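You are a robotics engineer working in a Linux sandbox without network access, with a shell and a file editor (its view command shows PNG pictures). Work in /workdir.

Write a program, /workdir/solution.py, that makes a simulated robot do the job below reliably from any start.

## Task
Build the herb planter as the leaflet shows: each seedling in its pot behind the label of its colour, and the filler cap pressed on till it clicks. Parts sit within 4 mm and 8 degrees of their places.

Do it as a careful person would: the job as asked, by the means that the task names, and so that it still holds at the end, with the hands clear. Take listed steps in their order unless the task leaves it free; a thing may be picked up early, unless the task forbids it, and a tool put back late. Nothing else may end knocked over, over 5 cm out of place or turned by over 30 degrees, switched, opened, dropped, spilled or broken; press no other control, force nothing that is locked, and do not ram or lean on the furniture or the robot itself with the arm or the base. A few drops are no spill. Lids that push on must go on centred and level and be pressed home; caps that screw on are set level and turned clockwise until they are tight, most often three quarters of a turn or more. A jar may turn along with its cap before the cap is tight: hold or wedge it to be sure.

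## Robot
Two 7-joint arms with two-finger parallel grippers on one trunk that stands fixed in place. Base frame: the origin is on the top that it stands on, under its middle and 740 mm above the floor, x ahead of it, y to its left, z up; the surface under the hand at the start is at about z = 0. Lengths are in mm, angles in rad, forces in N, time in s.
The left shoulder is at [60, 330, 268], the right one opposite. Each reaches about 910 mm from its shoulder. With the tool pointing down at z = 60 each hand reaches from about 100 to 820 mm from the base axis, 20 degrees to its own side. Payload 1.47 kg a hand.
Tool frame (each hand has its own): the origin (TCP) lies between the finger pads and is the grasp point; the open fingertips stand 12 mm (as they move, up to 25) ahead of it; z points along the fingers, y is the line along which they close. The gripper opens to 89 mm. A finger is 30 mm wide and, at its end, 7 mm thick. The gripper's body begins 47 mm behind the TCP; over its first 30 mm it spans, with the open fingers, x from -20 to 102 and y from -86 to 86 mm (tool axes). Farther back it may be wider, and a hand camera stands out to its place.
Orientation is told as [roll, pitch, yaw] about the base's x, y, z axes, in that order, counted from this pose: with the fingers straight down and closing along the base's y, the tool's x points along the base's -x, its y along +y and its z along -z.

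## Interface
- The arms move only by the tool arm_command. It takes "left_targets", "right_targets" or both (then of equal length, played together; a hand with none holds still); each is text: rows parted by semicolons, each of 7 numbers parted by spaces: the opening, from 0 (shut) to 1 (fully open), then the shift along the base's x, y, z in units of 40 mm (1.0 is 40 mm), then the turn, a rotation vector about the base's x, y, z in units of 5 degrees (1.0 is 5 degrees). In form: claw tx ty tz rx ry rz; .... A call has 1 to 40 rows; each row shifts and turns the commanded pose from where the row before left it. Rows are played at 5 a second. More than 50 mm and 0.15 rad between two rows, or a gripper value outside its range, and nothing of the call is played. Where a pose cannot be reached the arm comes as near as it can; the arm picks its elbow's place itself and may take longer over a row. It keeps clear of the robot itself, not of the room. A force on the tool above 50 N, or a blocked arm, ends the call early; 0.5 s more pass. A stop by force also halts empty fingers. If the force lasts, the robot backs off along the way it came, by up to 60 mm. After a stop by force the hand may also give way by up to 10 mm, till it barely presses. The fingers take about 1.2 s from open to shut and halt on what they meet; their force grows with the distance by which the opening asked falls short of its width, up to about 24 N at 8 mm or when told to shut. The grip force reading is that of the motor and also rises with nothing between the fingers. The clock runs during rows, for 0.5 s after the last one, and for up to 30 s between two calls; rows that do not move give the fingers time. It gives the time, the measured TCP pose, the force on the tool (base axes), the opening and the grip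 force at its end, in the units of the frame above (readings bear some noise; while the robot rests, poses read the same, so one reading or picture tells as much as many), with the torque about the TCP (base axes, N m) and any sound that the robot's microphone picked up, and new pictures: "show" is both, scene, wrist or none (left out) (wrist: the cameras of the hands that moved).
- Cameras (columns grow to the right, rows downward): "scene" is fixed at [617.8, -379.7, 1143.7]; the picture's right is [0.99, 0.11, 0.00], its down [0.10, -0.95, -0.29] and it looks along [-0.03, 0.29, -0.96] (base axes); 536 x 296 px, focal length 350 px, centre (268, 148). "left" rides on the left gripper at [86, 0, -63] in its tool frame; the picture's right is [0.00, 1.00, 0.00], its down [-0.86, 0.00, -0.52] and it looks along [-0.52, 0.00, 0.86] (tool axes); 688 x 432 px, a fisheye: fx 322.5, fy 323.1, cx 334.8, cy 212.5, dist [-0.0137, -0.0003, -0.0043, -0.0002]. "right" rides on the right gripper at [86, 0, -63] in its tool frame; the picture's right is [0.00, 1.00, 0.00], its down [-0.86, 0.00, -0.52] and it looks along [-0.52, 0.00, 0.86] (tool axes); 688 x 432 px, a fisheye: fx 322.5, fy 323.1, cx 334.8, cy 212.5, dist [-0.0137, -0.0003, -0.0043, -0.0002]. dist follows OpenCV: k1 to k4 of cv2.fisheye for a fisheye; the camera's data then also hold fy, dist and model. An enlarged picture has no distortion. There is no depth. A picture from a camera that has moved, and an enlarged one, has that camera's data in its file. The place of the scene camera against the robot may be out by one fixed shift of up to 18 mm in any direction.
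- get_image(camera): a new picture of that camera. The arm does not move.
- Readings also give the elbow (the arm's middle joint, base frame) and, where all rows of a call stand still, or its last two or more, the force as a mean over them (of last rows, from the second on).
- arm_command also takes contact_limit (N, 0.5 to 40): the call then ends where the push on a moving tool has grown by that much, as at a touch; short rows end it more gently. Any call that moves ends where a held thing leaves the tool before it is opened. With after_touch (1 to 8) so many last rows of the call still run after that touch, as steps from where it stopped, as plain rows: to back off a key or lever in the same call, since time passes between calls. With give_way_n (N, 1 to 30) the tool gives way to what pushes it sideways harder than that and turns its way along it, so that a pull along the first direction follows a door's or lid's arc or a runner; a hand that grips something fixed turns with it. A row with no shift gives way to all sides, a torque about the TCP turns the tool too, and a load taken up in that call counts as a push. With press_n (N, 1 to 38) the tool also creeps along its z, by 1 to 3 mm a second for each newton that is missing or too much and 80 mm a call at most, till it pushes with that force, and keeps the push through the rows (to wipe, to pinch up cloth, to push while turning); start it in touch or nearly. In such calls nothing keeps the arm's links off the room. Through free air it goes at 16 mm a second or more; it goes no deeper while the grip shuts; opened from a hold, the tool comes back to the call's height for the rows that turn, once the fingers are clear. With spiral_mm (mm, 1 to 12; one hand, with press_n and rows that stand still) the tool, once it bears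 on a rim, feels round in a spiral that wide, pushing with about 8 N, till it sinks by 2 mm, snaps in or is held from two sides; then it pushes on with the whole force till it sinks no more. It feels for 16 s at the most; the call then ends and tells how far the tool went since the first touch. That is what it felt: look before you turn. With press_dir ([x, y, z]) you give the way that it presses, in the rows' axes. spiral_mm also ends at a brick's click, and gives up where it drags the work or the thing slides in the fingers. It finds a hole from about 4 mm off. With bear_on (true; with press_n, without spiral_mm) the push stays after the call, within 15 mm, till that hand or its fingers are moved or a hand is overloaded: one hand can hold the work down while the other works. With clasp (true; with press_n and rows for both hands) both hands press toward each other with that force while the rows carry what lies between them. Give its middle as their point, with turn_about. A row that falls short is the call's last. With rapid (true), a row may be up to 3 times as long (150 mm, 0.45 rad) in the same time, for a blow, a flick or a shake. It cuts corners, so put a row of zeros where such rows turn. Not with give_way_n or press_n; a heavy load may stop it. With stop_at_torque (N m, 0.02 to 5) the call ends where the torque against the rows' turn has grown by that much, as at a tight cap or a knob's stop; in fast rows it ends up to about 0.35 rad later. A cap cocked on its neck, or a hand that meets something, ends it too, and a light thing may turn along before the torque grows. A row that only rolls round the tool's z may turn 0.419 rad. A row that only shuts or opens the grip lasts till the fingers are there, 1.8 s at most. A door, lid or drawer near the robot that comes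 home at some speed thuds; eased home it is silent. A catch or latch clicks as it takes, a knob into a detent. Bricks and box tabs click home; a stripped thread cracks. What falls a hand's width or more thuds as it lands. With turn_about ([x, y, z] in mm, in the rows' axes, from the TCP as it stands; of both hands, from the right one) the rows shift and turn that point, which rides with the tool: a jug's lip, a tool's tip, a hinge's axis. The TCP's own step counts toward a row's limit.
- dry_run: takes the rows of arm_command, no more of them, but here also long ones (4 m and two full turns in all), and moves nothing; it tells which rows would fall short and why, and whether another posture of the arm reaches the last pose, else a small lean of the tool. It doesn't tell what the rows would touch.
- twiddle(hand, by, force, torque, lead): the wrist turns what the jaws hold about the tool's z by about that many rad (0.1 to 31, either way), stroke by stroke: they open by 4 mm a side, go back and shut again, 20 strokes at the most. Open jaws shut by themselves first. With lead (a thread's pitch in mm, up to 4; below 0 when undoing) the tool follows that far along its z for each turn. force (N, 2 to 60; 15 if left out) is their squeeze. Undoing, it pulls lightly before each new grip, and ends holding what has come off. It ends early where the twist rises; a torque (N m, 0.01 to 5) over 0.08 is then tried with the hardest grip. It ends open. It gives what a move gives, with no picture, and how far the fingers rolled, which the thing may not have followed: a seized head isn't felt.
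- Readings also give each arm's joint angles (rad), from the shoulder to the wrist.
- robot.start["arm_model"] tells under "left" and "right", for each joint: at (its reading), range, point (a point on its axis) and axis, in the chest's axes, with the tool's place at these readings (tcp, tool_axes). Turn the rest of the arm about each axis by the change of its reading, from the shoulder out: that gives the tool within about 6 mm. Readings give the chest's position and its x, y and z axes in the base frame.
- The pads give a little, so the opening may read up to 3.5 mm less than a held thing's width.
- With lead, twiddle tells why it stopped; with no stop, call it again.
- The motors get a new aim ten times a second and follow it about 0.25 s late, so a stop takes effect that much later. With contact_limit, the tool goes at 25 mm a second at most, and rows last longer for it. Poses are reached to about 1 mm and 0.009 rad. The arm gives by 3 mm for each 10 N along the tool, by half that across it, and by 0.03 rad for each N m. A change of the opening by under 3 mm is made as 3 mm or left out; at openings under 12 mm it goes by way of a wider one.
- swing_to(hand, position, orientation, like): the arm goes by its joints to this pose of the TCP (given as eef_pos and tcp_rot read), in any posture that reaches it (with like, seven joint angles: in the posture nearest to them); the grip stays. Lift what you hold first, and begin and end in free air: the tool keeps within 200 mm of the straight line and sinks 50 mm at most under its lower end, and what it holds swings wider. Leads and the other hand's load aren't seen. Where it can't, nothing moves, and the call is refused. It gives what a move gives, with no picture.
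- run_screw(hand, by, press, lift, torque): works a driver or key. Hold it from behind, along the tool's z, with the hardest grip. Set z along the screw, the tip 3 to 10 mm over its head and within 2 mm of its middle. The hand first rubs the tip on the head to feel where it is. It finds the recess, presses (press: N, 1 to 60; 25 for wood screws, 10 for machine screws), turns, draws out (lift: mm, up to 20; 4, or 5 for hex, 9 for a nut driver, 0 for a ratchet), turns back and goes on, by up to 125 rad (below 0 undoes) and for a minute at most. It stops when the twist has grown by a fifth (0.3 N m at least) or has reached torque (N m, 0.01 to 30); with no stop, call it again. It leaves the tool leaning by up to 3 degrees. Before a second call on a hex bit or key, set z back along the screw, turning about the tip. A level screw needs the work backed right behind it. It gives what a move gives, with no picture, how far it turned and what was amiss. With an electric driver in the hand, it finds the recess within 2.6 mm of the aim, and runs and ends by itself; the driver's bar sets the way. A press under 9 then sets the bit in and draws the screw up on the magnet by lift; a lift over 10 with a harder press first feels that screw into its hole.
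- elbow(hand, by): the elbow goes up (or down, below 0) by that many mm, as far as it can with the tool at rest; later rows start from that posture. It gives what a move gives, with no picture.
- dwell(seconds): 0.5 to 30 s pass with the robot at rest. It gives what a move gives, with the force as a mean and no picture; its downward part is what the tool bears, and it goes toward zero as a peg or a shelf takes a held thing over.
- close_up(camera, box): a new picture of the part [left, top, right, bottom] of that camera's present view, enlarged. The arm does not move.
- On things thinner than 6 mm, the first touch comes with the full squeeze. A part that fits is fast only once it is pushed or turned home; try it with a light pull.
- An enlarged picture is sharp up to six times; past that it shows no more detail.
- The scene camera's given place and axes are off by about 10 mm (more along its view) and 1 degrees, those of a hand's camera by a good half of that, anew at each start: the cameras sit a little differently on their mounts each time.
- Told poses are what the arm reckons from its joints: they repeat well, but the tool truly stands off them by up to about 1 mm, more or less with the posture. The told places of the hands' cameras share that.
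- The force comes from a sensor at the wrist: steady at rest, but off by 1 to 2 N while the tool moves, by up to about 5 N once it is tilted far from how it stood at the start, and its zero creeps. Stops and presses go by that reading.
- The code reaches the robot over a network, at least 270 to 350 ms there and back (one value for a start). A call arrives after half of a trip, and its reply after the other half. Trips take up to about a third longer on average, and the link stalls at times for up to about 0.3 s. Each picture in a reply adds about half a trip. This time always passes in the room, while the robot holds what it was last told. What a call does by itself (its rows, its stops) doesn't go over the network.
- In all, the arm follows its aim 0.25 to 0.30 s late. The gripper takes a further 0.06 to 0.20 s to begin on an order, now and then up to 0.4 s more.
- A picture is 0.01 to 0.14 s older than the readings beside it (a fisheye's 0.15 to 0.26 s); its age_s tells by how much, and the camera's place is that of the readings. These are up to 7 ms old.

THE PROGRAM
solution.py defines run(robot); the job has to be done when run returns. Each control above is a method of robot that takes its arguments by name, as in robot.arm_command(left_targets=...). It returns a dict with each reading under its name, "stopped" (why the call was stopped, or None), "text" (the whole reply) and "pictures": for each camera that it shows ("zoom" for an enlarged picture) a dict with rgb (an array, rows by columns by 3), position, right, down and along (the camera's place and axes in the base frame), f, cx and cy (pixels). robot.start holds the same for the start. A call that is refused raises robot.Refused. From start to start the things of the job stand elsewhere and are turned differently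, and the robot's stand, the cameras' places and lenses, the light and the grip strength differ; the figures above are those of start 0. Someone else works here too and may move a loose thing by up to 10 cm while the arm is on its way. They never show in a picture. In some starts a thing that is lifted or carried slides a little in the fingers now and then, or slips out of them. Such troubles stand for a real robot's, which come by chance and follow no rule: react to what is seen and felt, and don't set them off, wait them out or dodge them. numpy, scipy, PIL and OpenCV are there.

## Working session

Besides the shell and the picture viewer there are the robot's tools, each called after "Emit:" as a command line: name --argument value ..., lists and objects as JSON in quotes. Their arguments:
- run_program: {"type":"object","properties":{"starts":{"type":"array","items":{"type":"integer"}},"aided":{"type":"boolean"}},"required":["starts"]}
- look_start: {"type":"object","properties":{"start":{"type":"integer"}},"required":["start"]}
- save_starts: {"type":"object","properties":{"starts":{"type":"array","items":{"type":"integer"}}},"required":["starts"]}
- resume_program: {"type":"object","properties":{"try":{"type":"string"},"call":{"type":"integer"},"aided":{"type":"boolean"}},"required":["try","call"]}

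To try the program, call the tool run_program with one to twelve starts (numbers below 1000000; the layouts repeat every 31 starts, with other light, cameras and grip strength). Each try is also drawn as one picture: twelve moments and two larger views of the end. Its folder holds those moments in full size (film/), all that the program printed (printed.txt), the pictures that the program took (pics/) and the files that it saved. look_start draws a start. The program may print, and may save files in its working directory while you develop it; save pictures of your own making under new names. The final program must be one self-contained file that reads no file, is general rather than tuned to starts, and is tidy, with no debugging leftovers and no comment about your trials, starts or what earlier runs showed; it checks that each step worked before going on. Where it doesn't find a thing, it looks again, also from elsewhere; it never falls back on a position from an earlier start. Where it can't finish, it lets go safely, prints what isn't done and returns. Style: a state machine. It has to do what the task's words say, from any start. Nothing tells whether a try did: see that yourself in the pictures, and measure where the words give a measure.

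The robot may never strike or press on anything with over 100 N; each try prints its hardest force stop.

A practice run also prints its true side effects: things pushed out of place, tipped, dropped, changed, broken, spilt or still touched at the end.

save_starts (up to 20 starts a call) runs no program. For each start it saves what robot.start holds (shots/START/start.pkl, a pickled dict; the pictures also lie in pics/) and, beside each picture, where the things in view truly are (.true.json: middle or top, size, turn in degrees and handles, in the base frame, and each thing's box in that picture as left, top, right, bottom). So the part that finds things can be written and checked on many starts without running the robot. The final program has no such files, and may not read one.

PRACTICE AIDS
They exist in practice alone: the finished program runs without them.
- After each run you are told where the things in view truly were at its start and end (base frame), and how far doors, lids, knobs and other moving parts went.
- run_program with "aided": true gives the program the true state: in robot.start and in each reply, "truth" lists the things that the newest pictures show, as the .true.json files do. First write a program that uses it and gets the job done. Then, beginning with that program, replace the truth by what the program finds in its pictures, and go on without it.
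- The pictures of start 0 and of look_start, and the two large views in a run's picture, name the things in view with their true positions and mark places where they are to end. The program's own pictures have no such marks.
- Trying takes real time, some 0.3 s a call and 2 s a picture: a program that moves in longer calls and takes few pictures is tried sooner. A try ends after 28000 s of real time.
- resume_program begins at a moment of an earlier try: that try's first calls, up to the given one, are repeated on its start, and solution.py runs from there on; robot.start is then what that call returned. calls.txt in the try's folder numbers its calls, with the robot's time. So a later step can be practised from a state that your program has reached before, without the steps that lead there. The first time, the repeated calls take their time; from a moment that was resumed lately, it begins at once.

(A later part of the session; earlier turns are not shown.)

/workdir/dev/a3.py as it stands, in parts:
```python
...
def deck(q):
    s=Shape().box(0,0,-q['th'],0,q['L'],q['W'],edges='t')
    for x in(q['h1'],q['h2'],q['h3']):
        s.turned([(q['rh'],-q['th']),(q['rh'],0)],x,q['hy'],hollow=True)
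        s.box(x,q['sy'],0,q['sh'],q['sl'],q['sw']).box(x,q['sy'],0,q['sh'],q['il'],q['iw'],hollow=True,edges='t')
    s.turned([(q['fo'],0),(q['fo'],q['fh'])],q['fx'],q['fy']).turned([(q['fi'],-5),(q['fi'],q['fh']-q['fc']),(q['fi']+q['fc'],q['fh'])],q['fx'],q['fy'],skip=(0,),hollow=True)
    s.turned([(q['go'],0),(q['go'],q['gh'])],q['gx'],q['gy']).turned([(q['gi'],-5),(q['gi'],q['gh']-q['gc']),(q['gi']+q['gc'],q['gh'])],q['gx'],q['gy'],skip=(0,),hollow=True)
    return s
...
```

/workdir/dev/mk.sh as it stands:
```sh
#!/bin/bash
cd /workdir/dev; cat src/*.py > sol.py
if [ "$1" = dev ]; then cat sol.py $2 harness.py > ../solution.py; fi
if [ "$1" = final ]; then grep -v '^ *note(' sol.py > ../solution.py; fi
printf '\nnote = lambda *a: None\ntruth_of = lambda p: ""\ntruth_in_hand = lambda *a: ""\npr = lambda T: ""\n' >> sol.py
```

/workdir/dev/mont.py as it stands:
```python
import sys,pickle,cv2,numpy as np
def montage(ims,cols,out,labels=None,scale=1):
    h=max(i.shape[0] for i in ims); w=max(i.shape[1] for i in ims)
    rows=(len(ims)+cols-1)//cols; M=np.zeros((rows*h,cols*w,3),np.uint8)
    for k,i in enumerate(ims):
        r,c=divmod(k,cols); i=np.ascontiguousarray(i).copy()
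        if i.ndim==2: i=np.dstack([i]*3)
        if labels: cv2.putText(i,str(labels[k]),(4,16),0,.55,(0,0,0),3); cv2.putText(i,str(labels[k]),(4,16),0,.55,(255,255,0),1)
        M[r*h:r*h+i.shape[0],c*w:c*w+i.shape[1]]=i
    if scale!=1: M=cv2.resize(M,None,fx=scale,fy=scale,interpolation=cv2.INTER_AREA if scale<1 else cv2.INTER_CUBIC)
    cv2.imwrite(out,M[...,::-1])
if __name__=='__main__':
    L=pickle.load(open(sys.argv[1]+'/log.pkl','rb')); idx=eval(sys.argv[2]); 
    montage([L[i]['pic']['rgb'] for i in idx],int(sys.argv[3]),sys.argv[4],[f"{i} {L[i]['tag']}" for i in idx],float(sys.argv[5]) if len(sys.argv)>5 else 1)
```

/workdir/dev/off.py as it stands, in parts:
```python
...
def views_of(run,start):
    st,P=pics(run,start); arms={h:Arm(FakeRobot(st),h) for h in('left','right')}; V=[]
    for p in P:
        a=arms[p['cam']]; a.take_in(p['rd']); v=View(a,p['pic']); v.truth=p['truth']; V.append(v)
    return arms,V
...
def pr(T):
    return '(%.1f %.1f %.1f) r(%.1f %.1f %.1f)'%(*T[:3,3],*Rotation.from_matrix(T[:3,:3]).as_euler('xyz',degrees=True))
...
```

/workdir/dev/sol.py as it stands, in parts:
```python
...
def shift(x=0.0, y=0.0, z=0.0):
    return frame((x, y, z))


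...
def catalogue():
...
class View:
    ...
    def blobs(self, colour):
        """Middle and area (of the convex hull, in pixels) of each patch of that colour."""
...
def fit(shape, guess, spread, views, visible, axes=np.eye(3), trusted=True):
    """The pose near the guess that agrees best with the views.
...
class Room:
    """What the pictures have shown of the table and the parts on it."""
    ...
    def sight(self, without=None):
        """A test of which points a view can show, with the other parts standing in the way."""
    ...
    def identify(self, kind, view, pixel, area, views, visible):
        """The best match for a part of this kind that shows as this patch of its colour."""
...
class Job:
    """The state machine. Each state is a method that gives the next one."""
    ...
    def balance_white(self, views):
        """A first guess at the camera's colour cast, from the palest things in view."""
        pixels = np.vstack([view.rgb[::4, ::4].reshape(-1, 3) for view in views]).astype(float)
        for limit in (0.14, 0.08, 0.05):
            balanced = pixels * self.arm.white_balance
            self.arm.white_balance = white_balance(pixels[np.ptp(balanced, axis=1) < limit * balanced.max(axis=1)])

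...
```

```bash
cd /workdir/dev && sed -n 276,286p src/70_job.py; cat off.py logs.py t5.py t6.py held.py; ls /workdir /workdir/runs /workdir/runs/010_start0 | head -120
```

```text
            for goals in (upright, self.handy(as_it_lies, upright)):
                self.plan, self.seating = planner.first_feasible(planner.plans(goals, 2)), False
                if self.plan:
                    note('detour', arm.side, self.part.kind.name, 'cost %.1f' % self.plan.cost, 'w', self.plan.grip.width, 'take', pr(self.part.pose @ self.plan.hold @ HAND_DOWN), 'leave', pr(self.plan.goal @ self.plan.hold @ HAND_DOWN))
                    self.use(arm)
                    return self.approach if arm.calibrated else self.calibrate
        raise Stuck(f'the {self.part.kind.name} cannot be taken where it lies')

    def handy(self, poses, upright):
        """Of these poses of the part, the few from which the right arm can best stand it up."""
        planner, costs = Planner(self.right, self.room, self.part), []
from logs import *
import sol; from sol import *
import time
np.set_printoptions(suppress=True,precision=2,linewidth=170)
class FakeRobot:
    def __init__(s,st): s.start=st
def views_of(run,start):
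    st,P=pics(run,start); arms={h:Arm(FakeRobot(st),h) for h in('left','right')}; V=[]
    for p in P:
        a=arms[p['cam']]; a.take_in(p['rd']); v=View(a,p['pic']); v.truth=p['truth']; V.append(v)
    return arms,V
def draw(view,items,visible=None):
    im=view.rgb.copy(); visible=visible or (lambda v,P:v.read(v.clear,v.project(P))>0)
    im=cv2.resize(im,None,fx=2,fy=2,interpolation=cv2.INTER_CUBIC)
    for shape,pose in items:
        o=Outline(view,shape,pose,visible)
        for u in view.project(carried(pose,o.points)): cv2.circle(im,(int(round(u[0]*2+.5)),int(round(u[1]*2+.5))),0,(255,0,255),-1)
    return im
def pr(T):
    return '(%.1f %.1f %.1f) r(%.1f %.1f %.1f)'%(*T[:3,3],*Rotation.from_matrix(T[:3,:3]).as_euler('xyz',degrees=True))
SETS=[(7,0),(7,14),(8,2),(8,5),(8,7),(8,8),(8,10),(8,16)]
vis=lambda v,P:v.read(v.clear,v.project(P))>0
def fresh(v):
    for k in('clear','beyond_load','colours','edge_maps'): v.__dict__.pop(k,None)
def calibrated(run,start,D=[None],n=11):
    D[0]=D[0] or deck_shape()
    arms,V=views_of(run,start); C=V[:n]
    ms=[fit(D[0],shift(430,41,24),(6,6,6,1,1,2),[v],vis) for v in C]
    ok=[m.good and Outline(v,D[0],m.pose,vis).share>.5 for v,m in zip(C,ms)]
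    C=[v for v,o in zip(C,ok) if o]
    m=calibrate(arms['right'],D[0],C,[m.pose for m,o in zip(ms,ok) if o],vis)
    px=np.vstack([v.read(v.rgb,v.project(carried(m.pose,Outline(v,D[0],m.pose,vis).skin['white']))) for v in C]).astype(float)
    px=px[(px.max(1)<245)&(px.min(1)>150)]; w=np.median(px/px.mean(1,keepdims=True),0); arms['right'].white_balance=1/w
    for v in V: fresh(v)
    m.used=C
    return arms,V,m
def truths(V):
    T={}
    for v in V:
        for t in v.truth: T[(t['name'],tuple(t['centre']))]=t
    return list(T.values())
NAME={'basil seedling':'green seedling','perilla seedling':'purple seedling','marjoram seedling':'yellow seedling','basil label':'green label','perilla label':'purple label','marjoram label':'yellow label','pot':'pot','cloche':'cloche','gauge':'gauge','cap':'cap','trough':'trough','deck':'deck'}
def kname(t):
    k=[v for k,v in NAME.items() if k in t['name']]; return k[0] if k else None
def err(part,T):
    c=[t for t in T if kname(t)==part.kind.name]
    if not c: return None,None
    t=min(c,key=lambda t:norm(part.middle-t['centre'])); return part.middle-t['centre'],t
import pickle,glob,cv2,numpy as np,sys
sys.path.insert(0,'/workdir/dev')
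from mont import montage
def load(run,start):
    st,log=pickle.load(open(glob.glob(f'/workdir/runs/{run:03d}_start{start}/log.pkl')[0],'rb'))
    return st,log
def decode(p): return dict(p,rgb=cv2.imdecode(p['rgb'],1))
def pics(run,start):
    st,log=load(run,start); out=[]; rd=st
    for i,(n,k,r) in enumerate(log):
        if 'clock' in r and 'right_eef_pos' in r: rd=r
        for c,p in (r.get('pictures') or {}).items(): out.append(dict(call=i,cam=c,pic=decode(p),rd=rd,truth=r.get('truth')))
    return st,out
if __name__=='__main__':
    st,P=pics(int(sys.argv[1]),int(sys.argv[2])); idx=eval(sys.argv[3])
    montage([P[i]['pic']['rgb'] for i in idx],int(sys.argv[4]),'/tmp/m1.png',list(idx),float(sys.argv[5]) if len(sys.argv)>5 else 1)
from off import *
K=catalogue(); S=K['cloche'].shape; ims=[]
def crop(v,shape,pose,sc=5,R=48):
    c=v.project(carried(pose,[shape.size*(0,0,.5)]))[0]; R=int(R*v.scale_at(pose[:3,3]+(0,0,30))*1.15); k=380/(2*R)
    M=np.array([[k,0,190-k*c[0]],[0,k,190-k*c[1]]]); im=cv2.warpAffine(v.rgb,M,(380,380),flags=cv2.INTER_CUBIC); im2=im.copy()
    o=Outline(v,shape,pose,vis); u=v.project(carried(pose,o.points)); sc=(v.read(v.edge_maps[0],u)*o.doubled).sum(1)
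    for p,q in zip(u,sc): cv2.circle(im2,tuple((M@np.r_[p,1]).round().astype(int).tolist()),1,(0,255,0) if q>.4 else (255,0,255),-1)
    return [im,im2]
if __name__=='__main__':
  arms,V,m=calibrated(7,14)
  for k,P in((4,shift(115,-119,10)),(3,shift(115,-24,10))):
    mm=fit(S,P,(2,2,2,.7,.7,.1),[V[3],V[4],V[2]],vis); ims+=crop(V[k],S,mm.pose)
  R=Room(arms.values()); R.parts.append(Part(K['deck'],m.pose)); A=R.search(K['cloche'],V[2:5]); p=[p for p in A if tilt_of(p.pose)>45][0]; ims+=crop(V[3],S,p.pose)+crop(V[2],S,p.pose)
  arms,V,m=calibrated(8,2); mm=fit(S,shift(115,-24,10),(2,2,2,.7,.7,.1),[V[3],V[4],V[2]],vis); ims+=crop(V[4],S,mm.pose)
  arms,V,m=calibrated(8,5); R=Room(arms.values()); R.parts.append(Part(K['deck'],m.pose)); A=R.search(K['cloche'],V[2:5]); p=max(A,key=lambda p:p.middle[1]); print(pr(p.pose),p.match); ims+=crop(V[3],S,p.pose)
  montage(ims,4,'/tmp/m1.png')
from off import *
from t5 import crop
K=catalogue()
if __name__=='__main__':
    arms,V,m=calibrated(10,11); ims=[]
    for name,k,P in(('green label',89,shift(692,-119,10)),('green label',90,shift(692,-119,10)),('purple label',96,shift(692,71,10)),('purple label',97,shift(692,71,10)),('green label',92,None),('green label',94,None)):
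        S=K[name].shape; v=V[k]
        if P is None: P=v.tool@inv(V[91].tool)@shift(692,-119,10)
        ims+=crop(v,S,P,R=30)
    montage(ims,4,'/tmp/m1.png')
from off import *
import re
run,start=int(sys.argv[1]),int(sys.argv[2])
st,P=pics(run,start)
tr=open(glob.glob(f'/workdir/runs/{run:03d}_start{start}/trace.txt')[0]).read().split('\n')
kind=None;ref=None;last=None
for l in tr:
    m=re.match(r'\[ *(\d+) +\d+s p(\d+)\] (.*)',l)
    if not m: continue
    p=int(m[2])-1; t=m[3]
    if t.startswith('plan ') or t.startswith('detour'):
        kind=re.match(r'(?:plan|detour \w+) ([a-z ]+?) (\[|cost)',t)[1]; ref=None; print(t[:60])
    if t.startswith('in hand'):
        q=P[p]; pic=q['pic']; ax=np.array([pic['right'],pic['down'],pic['along']]).T; tool=frame(pic['position'],ax)@inv(CAMERA_MOUNT)
        T=[x for x in q['truth'] if kname(x)==kind]
        if not T: print('  p',p,'none',t); continue
        x=min(T,key=lambda x:norm(x['centre']-tool[:3,3])); c=carried(inv(tool),[x['centre']])[0]
        print('  p%d truth in tool %s tilt %s tooltilt %.1f | %s'%(p,c.round(1),x['tilt'],180-tilt_of(tool),t[8:]))
/workdir:
dev
pics
runs
shots
solution.py
start0
tools_truth.py

/workdir/runs:
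002_start1
003_start0
004_start11
005_start11
006_start11
007_start0
007_start14
008_start10
008_start16
008_start2
008_start5
008_start7
008_start8
009_start11
009_start7
010_start0
010_start11
010_start2
010_start7
011_start14
012_start14

/workdir/runs/010_start0:
calls.txt
film
film.png
log.pkl
pics
printed.txt
solution.py
trace.txt
```

View /workdir/start0/pics/000_scene.png

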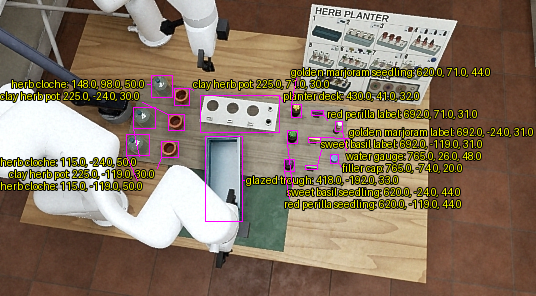

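```bash
cd /workdir/dev && cat ../runs/010_start0/trace.txt | cut -c1-260; cat t4.py; python logs.py 10 0 "range(0,12)" 3 0.7
```

```text
[  0    0s p0] > prepare
[  3   10s p0] > survey
[ 21   40s p6] search deck 1 []
[ 24   65s p7] search deck 1 [(array([427.,  44.,  26.]), 1, np.float64(0.48))]
[ 24   65s p7] > calibrate
[ 39  102s p12] calibration views [np.float64(0.36), np.float64(0.38), np.float64(0.61), np.float64(0.37), np.float64(0.35), np.float64(0.31), np.float64(0.42), np.float64(0.35), np.float64(0.28), np.float64(0.25), np.float64(0.35), np.float64(0.36)] 1
[ 39  102s p12] > calibrate
[ 54  136s p17] calibration views [np.float64(0.36), np.float64(0.38), np.float64(0.61), np.float64(0.37), np.float64(0.35), np.float64(0.31), np.float64(0.42), np.float64(0.35), np.float64(0.28), np.float64(0.25), np.float64(0.35), np.float64(0.36), np.float6
[ 54  136s p17] > calibrate
[ 69  171s p22] calibration views [np.float64(0.31), np.float64(0.42), np.float64(0.35), np.float64(0.28), np.float64(0.25), np.float64(0.35), np.float64(0.36), np.float64(0.34), np.float64(0.27), np.float64(0.25), np.float64(0.36), np.float64(0.36), np.float6
[ 69  171s p22] > calibrate
[ 84  206s p27] calibration views [np.float64(0.35), np.float64(0.36), np.float64(0.34), np.float64(0.27), np.float64(0.25), np.float64(0.36), np.float64(0.36), np.float64(0.34), np.float64(0.28), np.float64(0.25), np.float64(0.36), np.float64(0.36), np.float6
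[ 84  206s p27] Cannot go on: the camera cannot be calibrated on the deck
[ 84  206s p27] > let_go
[ 84  206s p27] > leave
[ 85  213s p27] Not done: trough, deck, pot, pot, pot, green seedling, purple seedling, yellow seedling, cloche, cloche, cloche, green label, purple label, yellow label, gauge, cap, the cap's click
[ 85  213s p27] calls 85 clock 213.2 cpu 44
from off import *
K=catalogue()
for r,s in eval(sys.argv[1]):
    arms,V,m=calibrated(r,s); R=Room(arms.values()); R.parts.append(Part(K['deck'],m.pose)); T=truths(V)
    mat=R.find_mat(V); R.find_stand(V,mat); print('== start',s,'mat',pr(mat),'stand',np.argwhere(R.fixed[400:,:]>0).min(0)+MAP_CORNER+(400,0))
    for name in ['trough','pot','green seedling','purple seedling','yellow seedling','cloche','green label','purple label','yellow label','gauge','cap']:
        t=time.time(); A=R.search(K[name],V); o=[]
        for p in A:
            e,tt=err(p,T); o.append('e%s tilt %.0f/%d E%.2f C%.2f'%(e.round(1),tilt_of(p.pose),tt['tilt'],p.match.edges,p.match.colours)+(' <<<<' if norm(e)>3.5 else ''))
        fl=[(p.middle.round(),round(m.edges,2),round(m.colours,2)) for p,m in R.debug if norm(err(p,T)[0])>15]
        print('  %-15s %.1fs'%(name,time.time()-t),' | '.join(o),'MISSING' if len(A)<K[name].count else '','false:',fl if fl else '')
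```

View /tmp/m1.png

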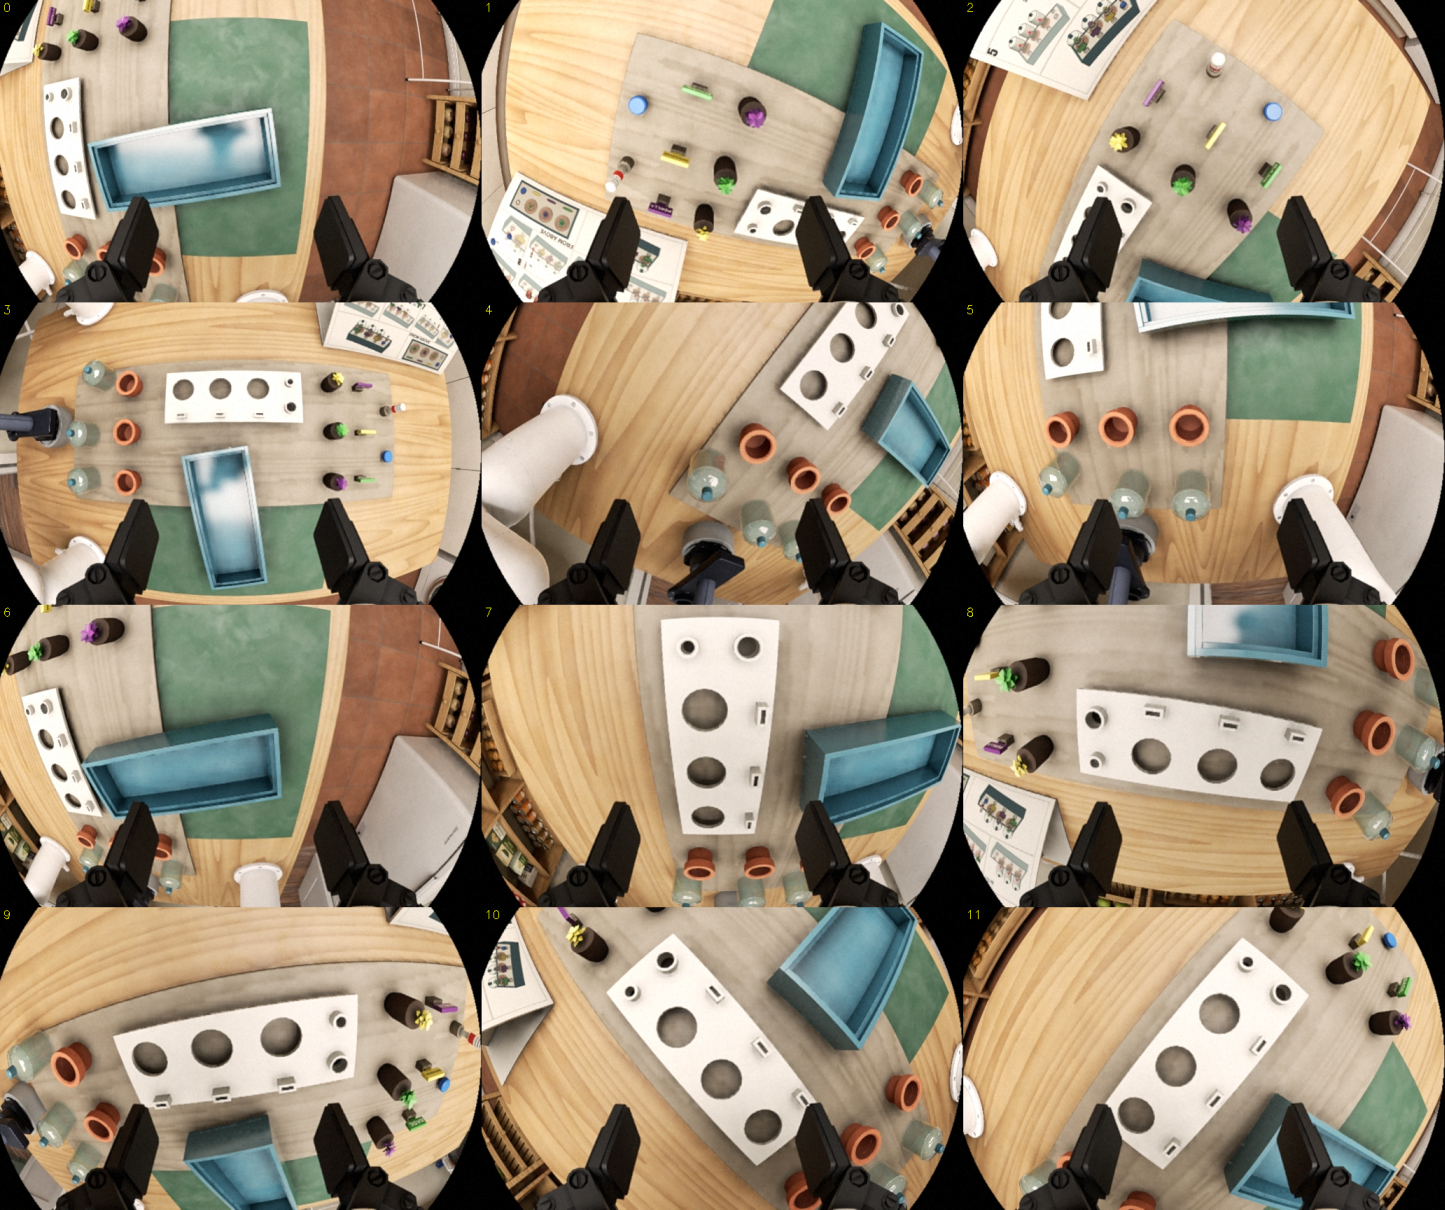

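```bash
cd /workdir/dev && ./mk.sh && cat > d1.py <<'EOF'
from off import *
K=catalogue()
arms,V=views_of(10,0)
class J: pass
j=J(); j.arm=arms['right']; Job.balance_white(j,V[:6]); print(j.arm.white_balance)
R=Room(arms.values()); deck=K['deck']
for i,v in enumerate(V[:8]):
    for pixel,area in v.blobs('white'):
        if area<300: continue
        m=R.identify(deck,v,pixel,area,V[:7],R.sight())
        print(i,pixel.round(),area,pr(m.pose),round(m.edges,2),round(m.colours,2))
for v in V[:12]:
    m=fit(deck.shape,shift(430,41,24),(7,7,7,1,1,2),[v],vis); print(pr(m.pose),round(m.edges,2),round(m.colours,2))
EOF
python d1.py
```

```text
[0.94 1.   1.07]
0 [376. 422.] 612.5 (0.0 0.0 0.0) r(0.0 0.0 0.0) 0.0 0.0
0 [592. 318.] 9095.0 (284.2 -699.8 8.7) r(-1.7 0.2 -110.8) 0.1 0.84
0 [147. 278.] 541.5 (0.0 0.0 0.0) r(0.0 0.0 0.0) 0.0 0.0
0 [169. 151.] 51299.5 (0.0 0.0 0.0) r(0.0 0.0 0.0) 0.0 0.0
0 [117.  27.] 884.0 (0.0 0.0 0.0) r(0.0 0.0 0.0) 0.0 0.0
1 [251. 378.] 6041.5 (660.5 281.8 8.1) r(2.0 -2.0 -78.0) 0.14 0.78
1 [526. 317.] 858.5 (0.0 0.0 0.0) r(0.0 0.0 0.0) 0.0 0.0
1 [412. 311.] 5216.5 (498.7 46.0 11.8) r(1.3 1.4 0.6) 0.28 0.63
1 [209. 268.] 1467.5 (0.0 0.0 0.0) r(0.0 0.0 0.0) 0.0 0.0
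1 [ 87. 317.] 12080.0 (0.0 0.0 0.0) r(0.0 0.0 0.0) 0.0 0.0
1 [253. 250.] 361.0 (0.0 0.0 0.0) r(0.0 0.0 0.0) 0.0 0.0
1 [379. 257.] 714.0 (0.0 0.0 0.0) r(0.0 0.0 0.0) 0.0 0.0
1 [554. 260.] 3410.0 (329.0 -66.7 2.3) r(1.1 -1.2 64.8) 0.05 0.27
1 [404. 223.] 1077.0 (0.0 0.0 0.0) r(0.0 0.0 0.0) 0.0 0.0
1 [ 16. 200.] 617.0 (0.0 0.0 0.0) r(0.0 0.0 0.0) 0.0 0.0
1 [448. 154.] 1523.5 (0.0 0.0 0.0) r(0.0 0.0 0.0) 0.0 0.0
1 [217. 149.] 1037.0 (0.0 0.0 0.0) r(0.0 0.0 0.0) 0.0 0.0
1 [474. 144.] 481.0 (0.0 0.0 0.0) r(0.0 0.0 0.0) 0.0 0.0
1 [348. 138.] 622.0 (0.0 0.0 0.0) r(0.0 0.0 0.0) 0.0 0.0
1 [288. 144.] 28035.0 (704.2 -88.3 2.3) r(0.5 1.1 28.9) 0.05 0.35
2 [371. 344.] 311.0 (0.0 0.0 0.0) r(0.0 0.0 0.0) 0.0 0.0
2 [610. 339.] 2518.5 (752.3 -523.0 6.3) r(1.5 -0.0 -90.1) 0.34 0.24
2 [265. 250.] 353.5 (0.0 0.0 0.0) r(0.0 0.0 0.0) 0.0 0.0
2 [201. 308.] 10082.5 (496.6 40.3 19.7) r(0.5 -1.0 0.0) 0.31 0.61
2 [300. 197.] 1431.0 (0.0 0.0 0.0) r(0.0 0.0 0.0) 0.0 0.0
2 [363. 168.] 43034.0 (718.4 -2.2 5.3) r(1.0 0.6 20.8) 0.06 0.32
2 [148.  61.] 20471.0 (685.2 222.2 2.5) r(-5.1 -2.4 -178.9) 0.19 0.58
3 [120. 348.] 789.0 (0.0 0.0 0.0) r(0.0 0.0 0.0) 0.0 0.0
3 [648. 275.] 391.5 (0.0 0.0 0.0) r(0.0 0.0 0.0) 0.0 0.0
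3 [115. 258.] 466.0 (0.0 0.0 0.0) r(0.0 0.0 0.0) 0.0 0.0
3 [275. 223.] 649.5 (0.0 0.0 0.0) r(0.0 0.0 0.0) 0.0 0.0
3 [530. 252.] 3502.0 (710.5 -123.1 3.1) r(1.2 -0.7 2.3) 0.1 0.33
3 [652. 194.] 748.5 (1117.4 -17.7 1.9) r(2.7 1.2 -89.0) 0.31 0.19
3 [ 89. 181.] 2832.5 (10.1 -8.3 6.0) r(0.9 0.6 159.9) 0.08 0.1
3 [536. 123.] 617.0 (0.0 0.0 0.0) r(0.0 0.0 0.0) 0.0 0.0
3 [390. 182.] 46149.5 (0.0 0.0 0.0) r(0.0 0.0 0.0) 0.0 0.0
3 [136. 101.] 520.0 (0.0 0.0 0.0) r(0.0 0.0 0.0) 0.0 0.0
3 [542.  46.] 11695.0 (0.0 0.0 0.0) r(0.0 0.0 0.0) 0.0 0.0
3 [124.  15.] 1310.5 (38.5 306.1 3.7) r(-2.0 0.3 -157.0) 0.11 0.13
4 [221. 399.] 516.0 (0.0 0.0 0.0) r(0.0 0.0 0.0) 0.0 0.0
4 [ 60. 369.] 364.5 (-607.2 430.0 7.0) r(-1.4 0.8 104.4) 0.29 0.86
4 [576. 359.] 1683.5 (182.7 -520.9 4.0) r(-0.4 -0.9 85.4) 0.12 0.65
4 [405. 325.] 678.5 (0.0 0.0 0.0) r(0.0 0.0 0.0) 0.0 0.0
4 [324. 258.] 2020.0 (0.0 0.0 0.0) r(0.0 0.0 0.0) 0.0 0.0
4 [544. 234.] 1020.0 (0.0 0.0 0.0) r(0.0 0.0 0.0) 0.0 0.0
4 [418. 156.] 464.0 (0.0 0.0 0.0) r(0.0 0.0 0.0) 0.0 0.0
4 [ 85. 226.] 19629.0 (0.0 0.0 0.0) r(0.0 0.0 0.0) 0.0 0.0
4 [530. 110.] 30449.5 (368.8 23.4 10.5) r(-0.9 -1.1 18.1) 0.13 0.56
4 [432.  82.] 5144.5 (319.9 86.2 9.3) r(-0.3 0.8 141.5) 0.1 0.4
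5 [324. 416.] 621.5 (0.0 0.0 0.0) r(0.0 0.0 0.0) 0.0 0.0
5 [263. 341.] 360.5 (0.0 0.0 0.0) r(0.0 0.0 0.0) 0.0 0.0
5 [325. 287.] 1733.0 (0.0 0.0 0.0) r(0.0 0.0 0.0) 0.0 0.0
5 [235. 283.] 1275.5 (0.0 0.0 0.0) r(0.0 0.0 0.0) 0.0 0.0
5 [ 54. 292.] 4987.5 (8.4 373.1 2.9) r(0.1 1.1 -39.3) 0.17 0.72
5 [128. 256.] 1023.5 (0.0 0.0 0.0) r(0.0 0.0 0.0) 0.0 0.0
5 [567. 270.] 31536.5 (0.0 0.0 0.0) r(0.0 0.0 0.0) 0.0 0.0
5 [279.  96.] 746.0 (0.0 0.0 0.0) r(0.0 0.0 0.0) 0.0 0.0
5 [338.  99.] 6701.0 (291.2 -139.3 1.8) r(0.7 0.5 -93.8) 0.1 0.2
5 [265.  61.] 15693.0 (322.1 -47.8 4.7) r(-0.6 0.6 71.4) 0.05 0.38
5 [154.  54.] 8796.0 (359.0 41.3 18.5) r(0.8 -0.1 -0.2) 0.34 0.6
6 [242. 397.] 329.5 (0.0 0.0 0.0) r(0.0 0.0 0.0) 0.0 0.0
6 [449. 404.] 504.5 (-48.1 -525.8 3.0) r(1.0 1.3 165.6) 0.03 0.8
6 [370. 399.] 3479.0 (1.6 -328.7 3.7) r(1.2 -0.6 -176.7) 0.17 0.27
6 [ 69. 356.] 1423.5 (10.9 380.3 -5.5) r(1.1 -1.6 -35.5) 0.2 0.74
6 [584. 292.] 17621.5 (0.0 0.0 0.0) r(0.0 0.0 0.0) 0.0 0.0
6 [ 84. 205.] 10465.5 (429.7 44.7 15.0) r(-1.4 0.4 -179.7) 0.34 0.71
6 [76. 32.] 470.5 (0.0 0.0 0.0) r(0.0 0.0 0.0) 0.0 0.0
6 [155.  99.] 20865.0 (584.3 -108.2 3.2) r(-0.5 4.4 -168.7) 0.11 0.4
6 [131.  17.] 1822.0 (0.0 0.0 0.0) r(0.0 0.0 0.0) 0.0 0.0
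7 [293. 419.] 474.5 (0.0 0.0 0.0) r(0.0 0.0 0.0) 0.0 0.0
7 [620. 323.] 3468.5 (193.5 -449.3 1.1) r(-0.6 -0.9 1.6) 0.19 0.24
7 [398. 138.] 91070.5 (0.0 0.0 0.0) r(0.0 0.0 0.0) 0.0 0.0
(429.1 40.4 18.6) r(0.5 -0.6 0.2) 0.59 0.78
(426.0 42.8 13.6) r(0.1 0.5 0.8) 0.56 0.77
(430.4 39.6 19.6) r(0.2 0.6 0.4) 0.69 0.82
(428.8 44.0 19.4) r(0.6 0.1 0.2) 0.72 0.82
(429.3 41.2 18.6) r(0.3 -0.5 0.3) 0.72 0.91
(427.8 40.5 21.2) r(0.3 -0.3 0.1) 0.68 0.77
(426.8 40.9 18.1) r(0.6 -0.3 0.3) 0.68 0.79
(428.0 40.3 18.6) r(0.6 -0.6 0.2) 0.72 0.97
(428.7 41.8 18.4) r(-0.4 -0.1 0.2) 0.67 0.95
(429.5 39.5 18.1) r(0.5 0.1 0.2) 0.65 0.96
(429.2 40.4 18.6) r(-0.3 -0.4 0.2) 0.73 0.91
(430.1 40.8 18.5) r(0.9 -0.3 0.3) 0.77 0.9
```

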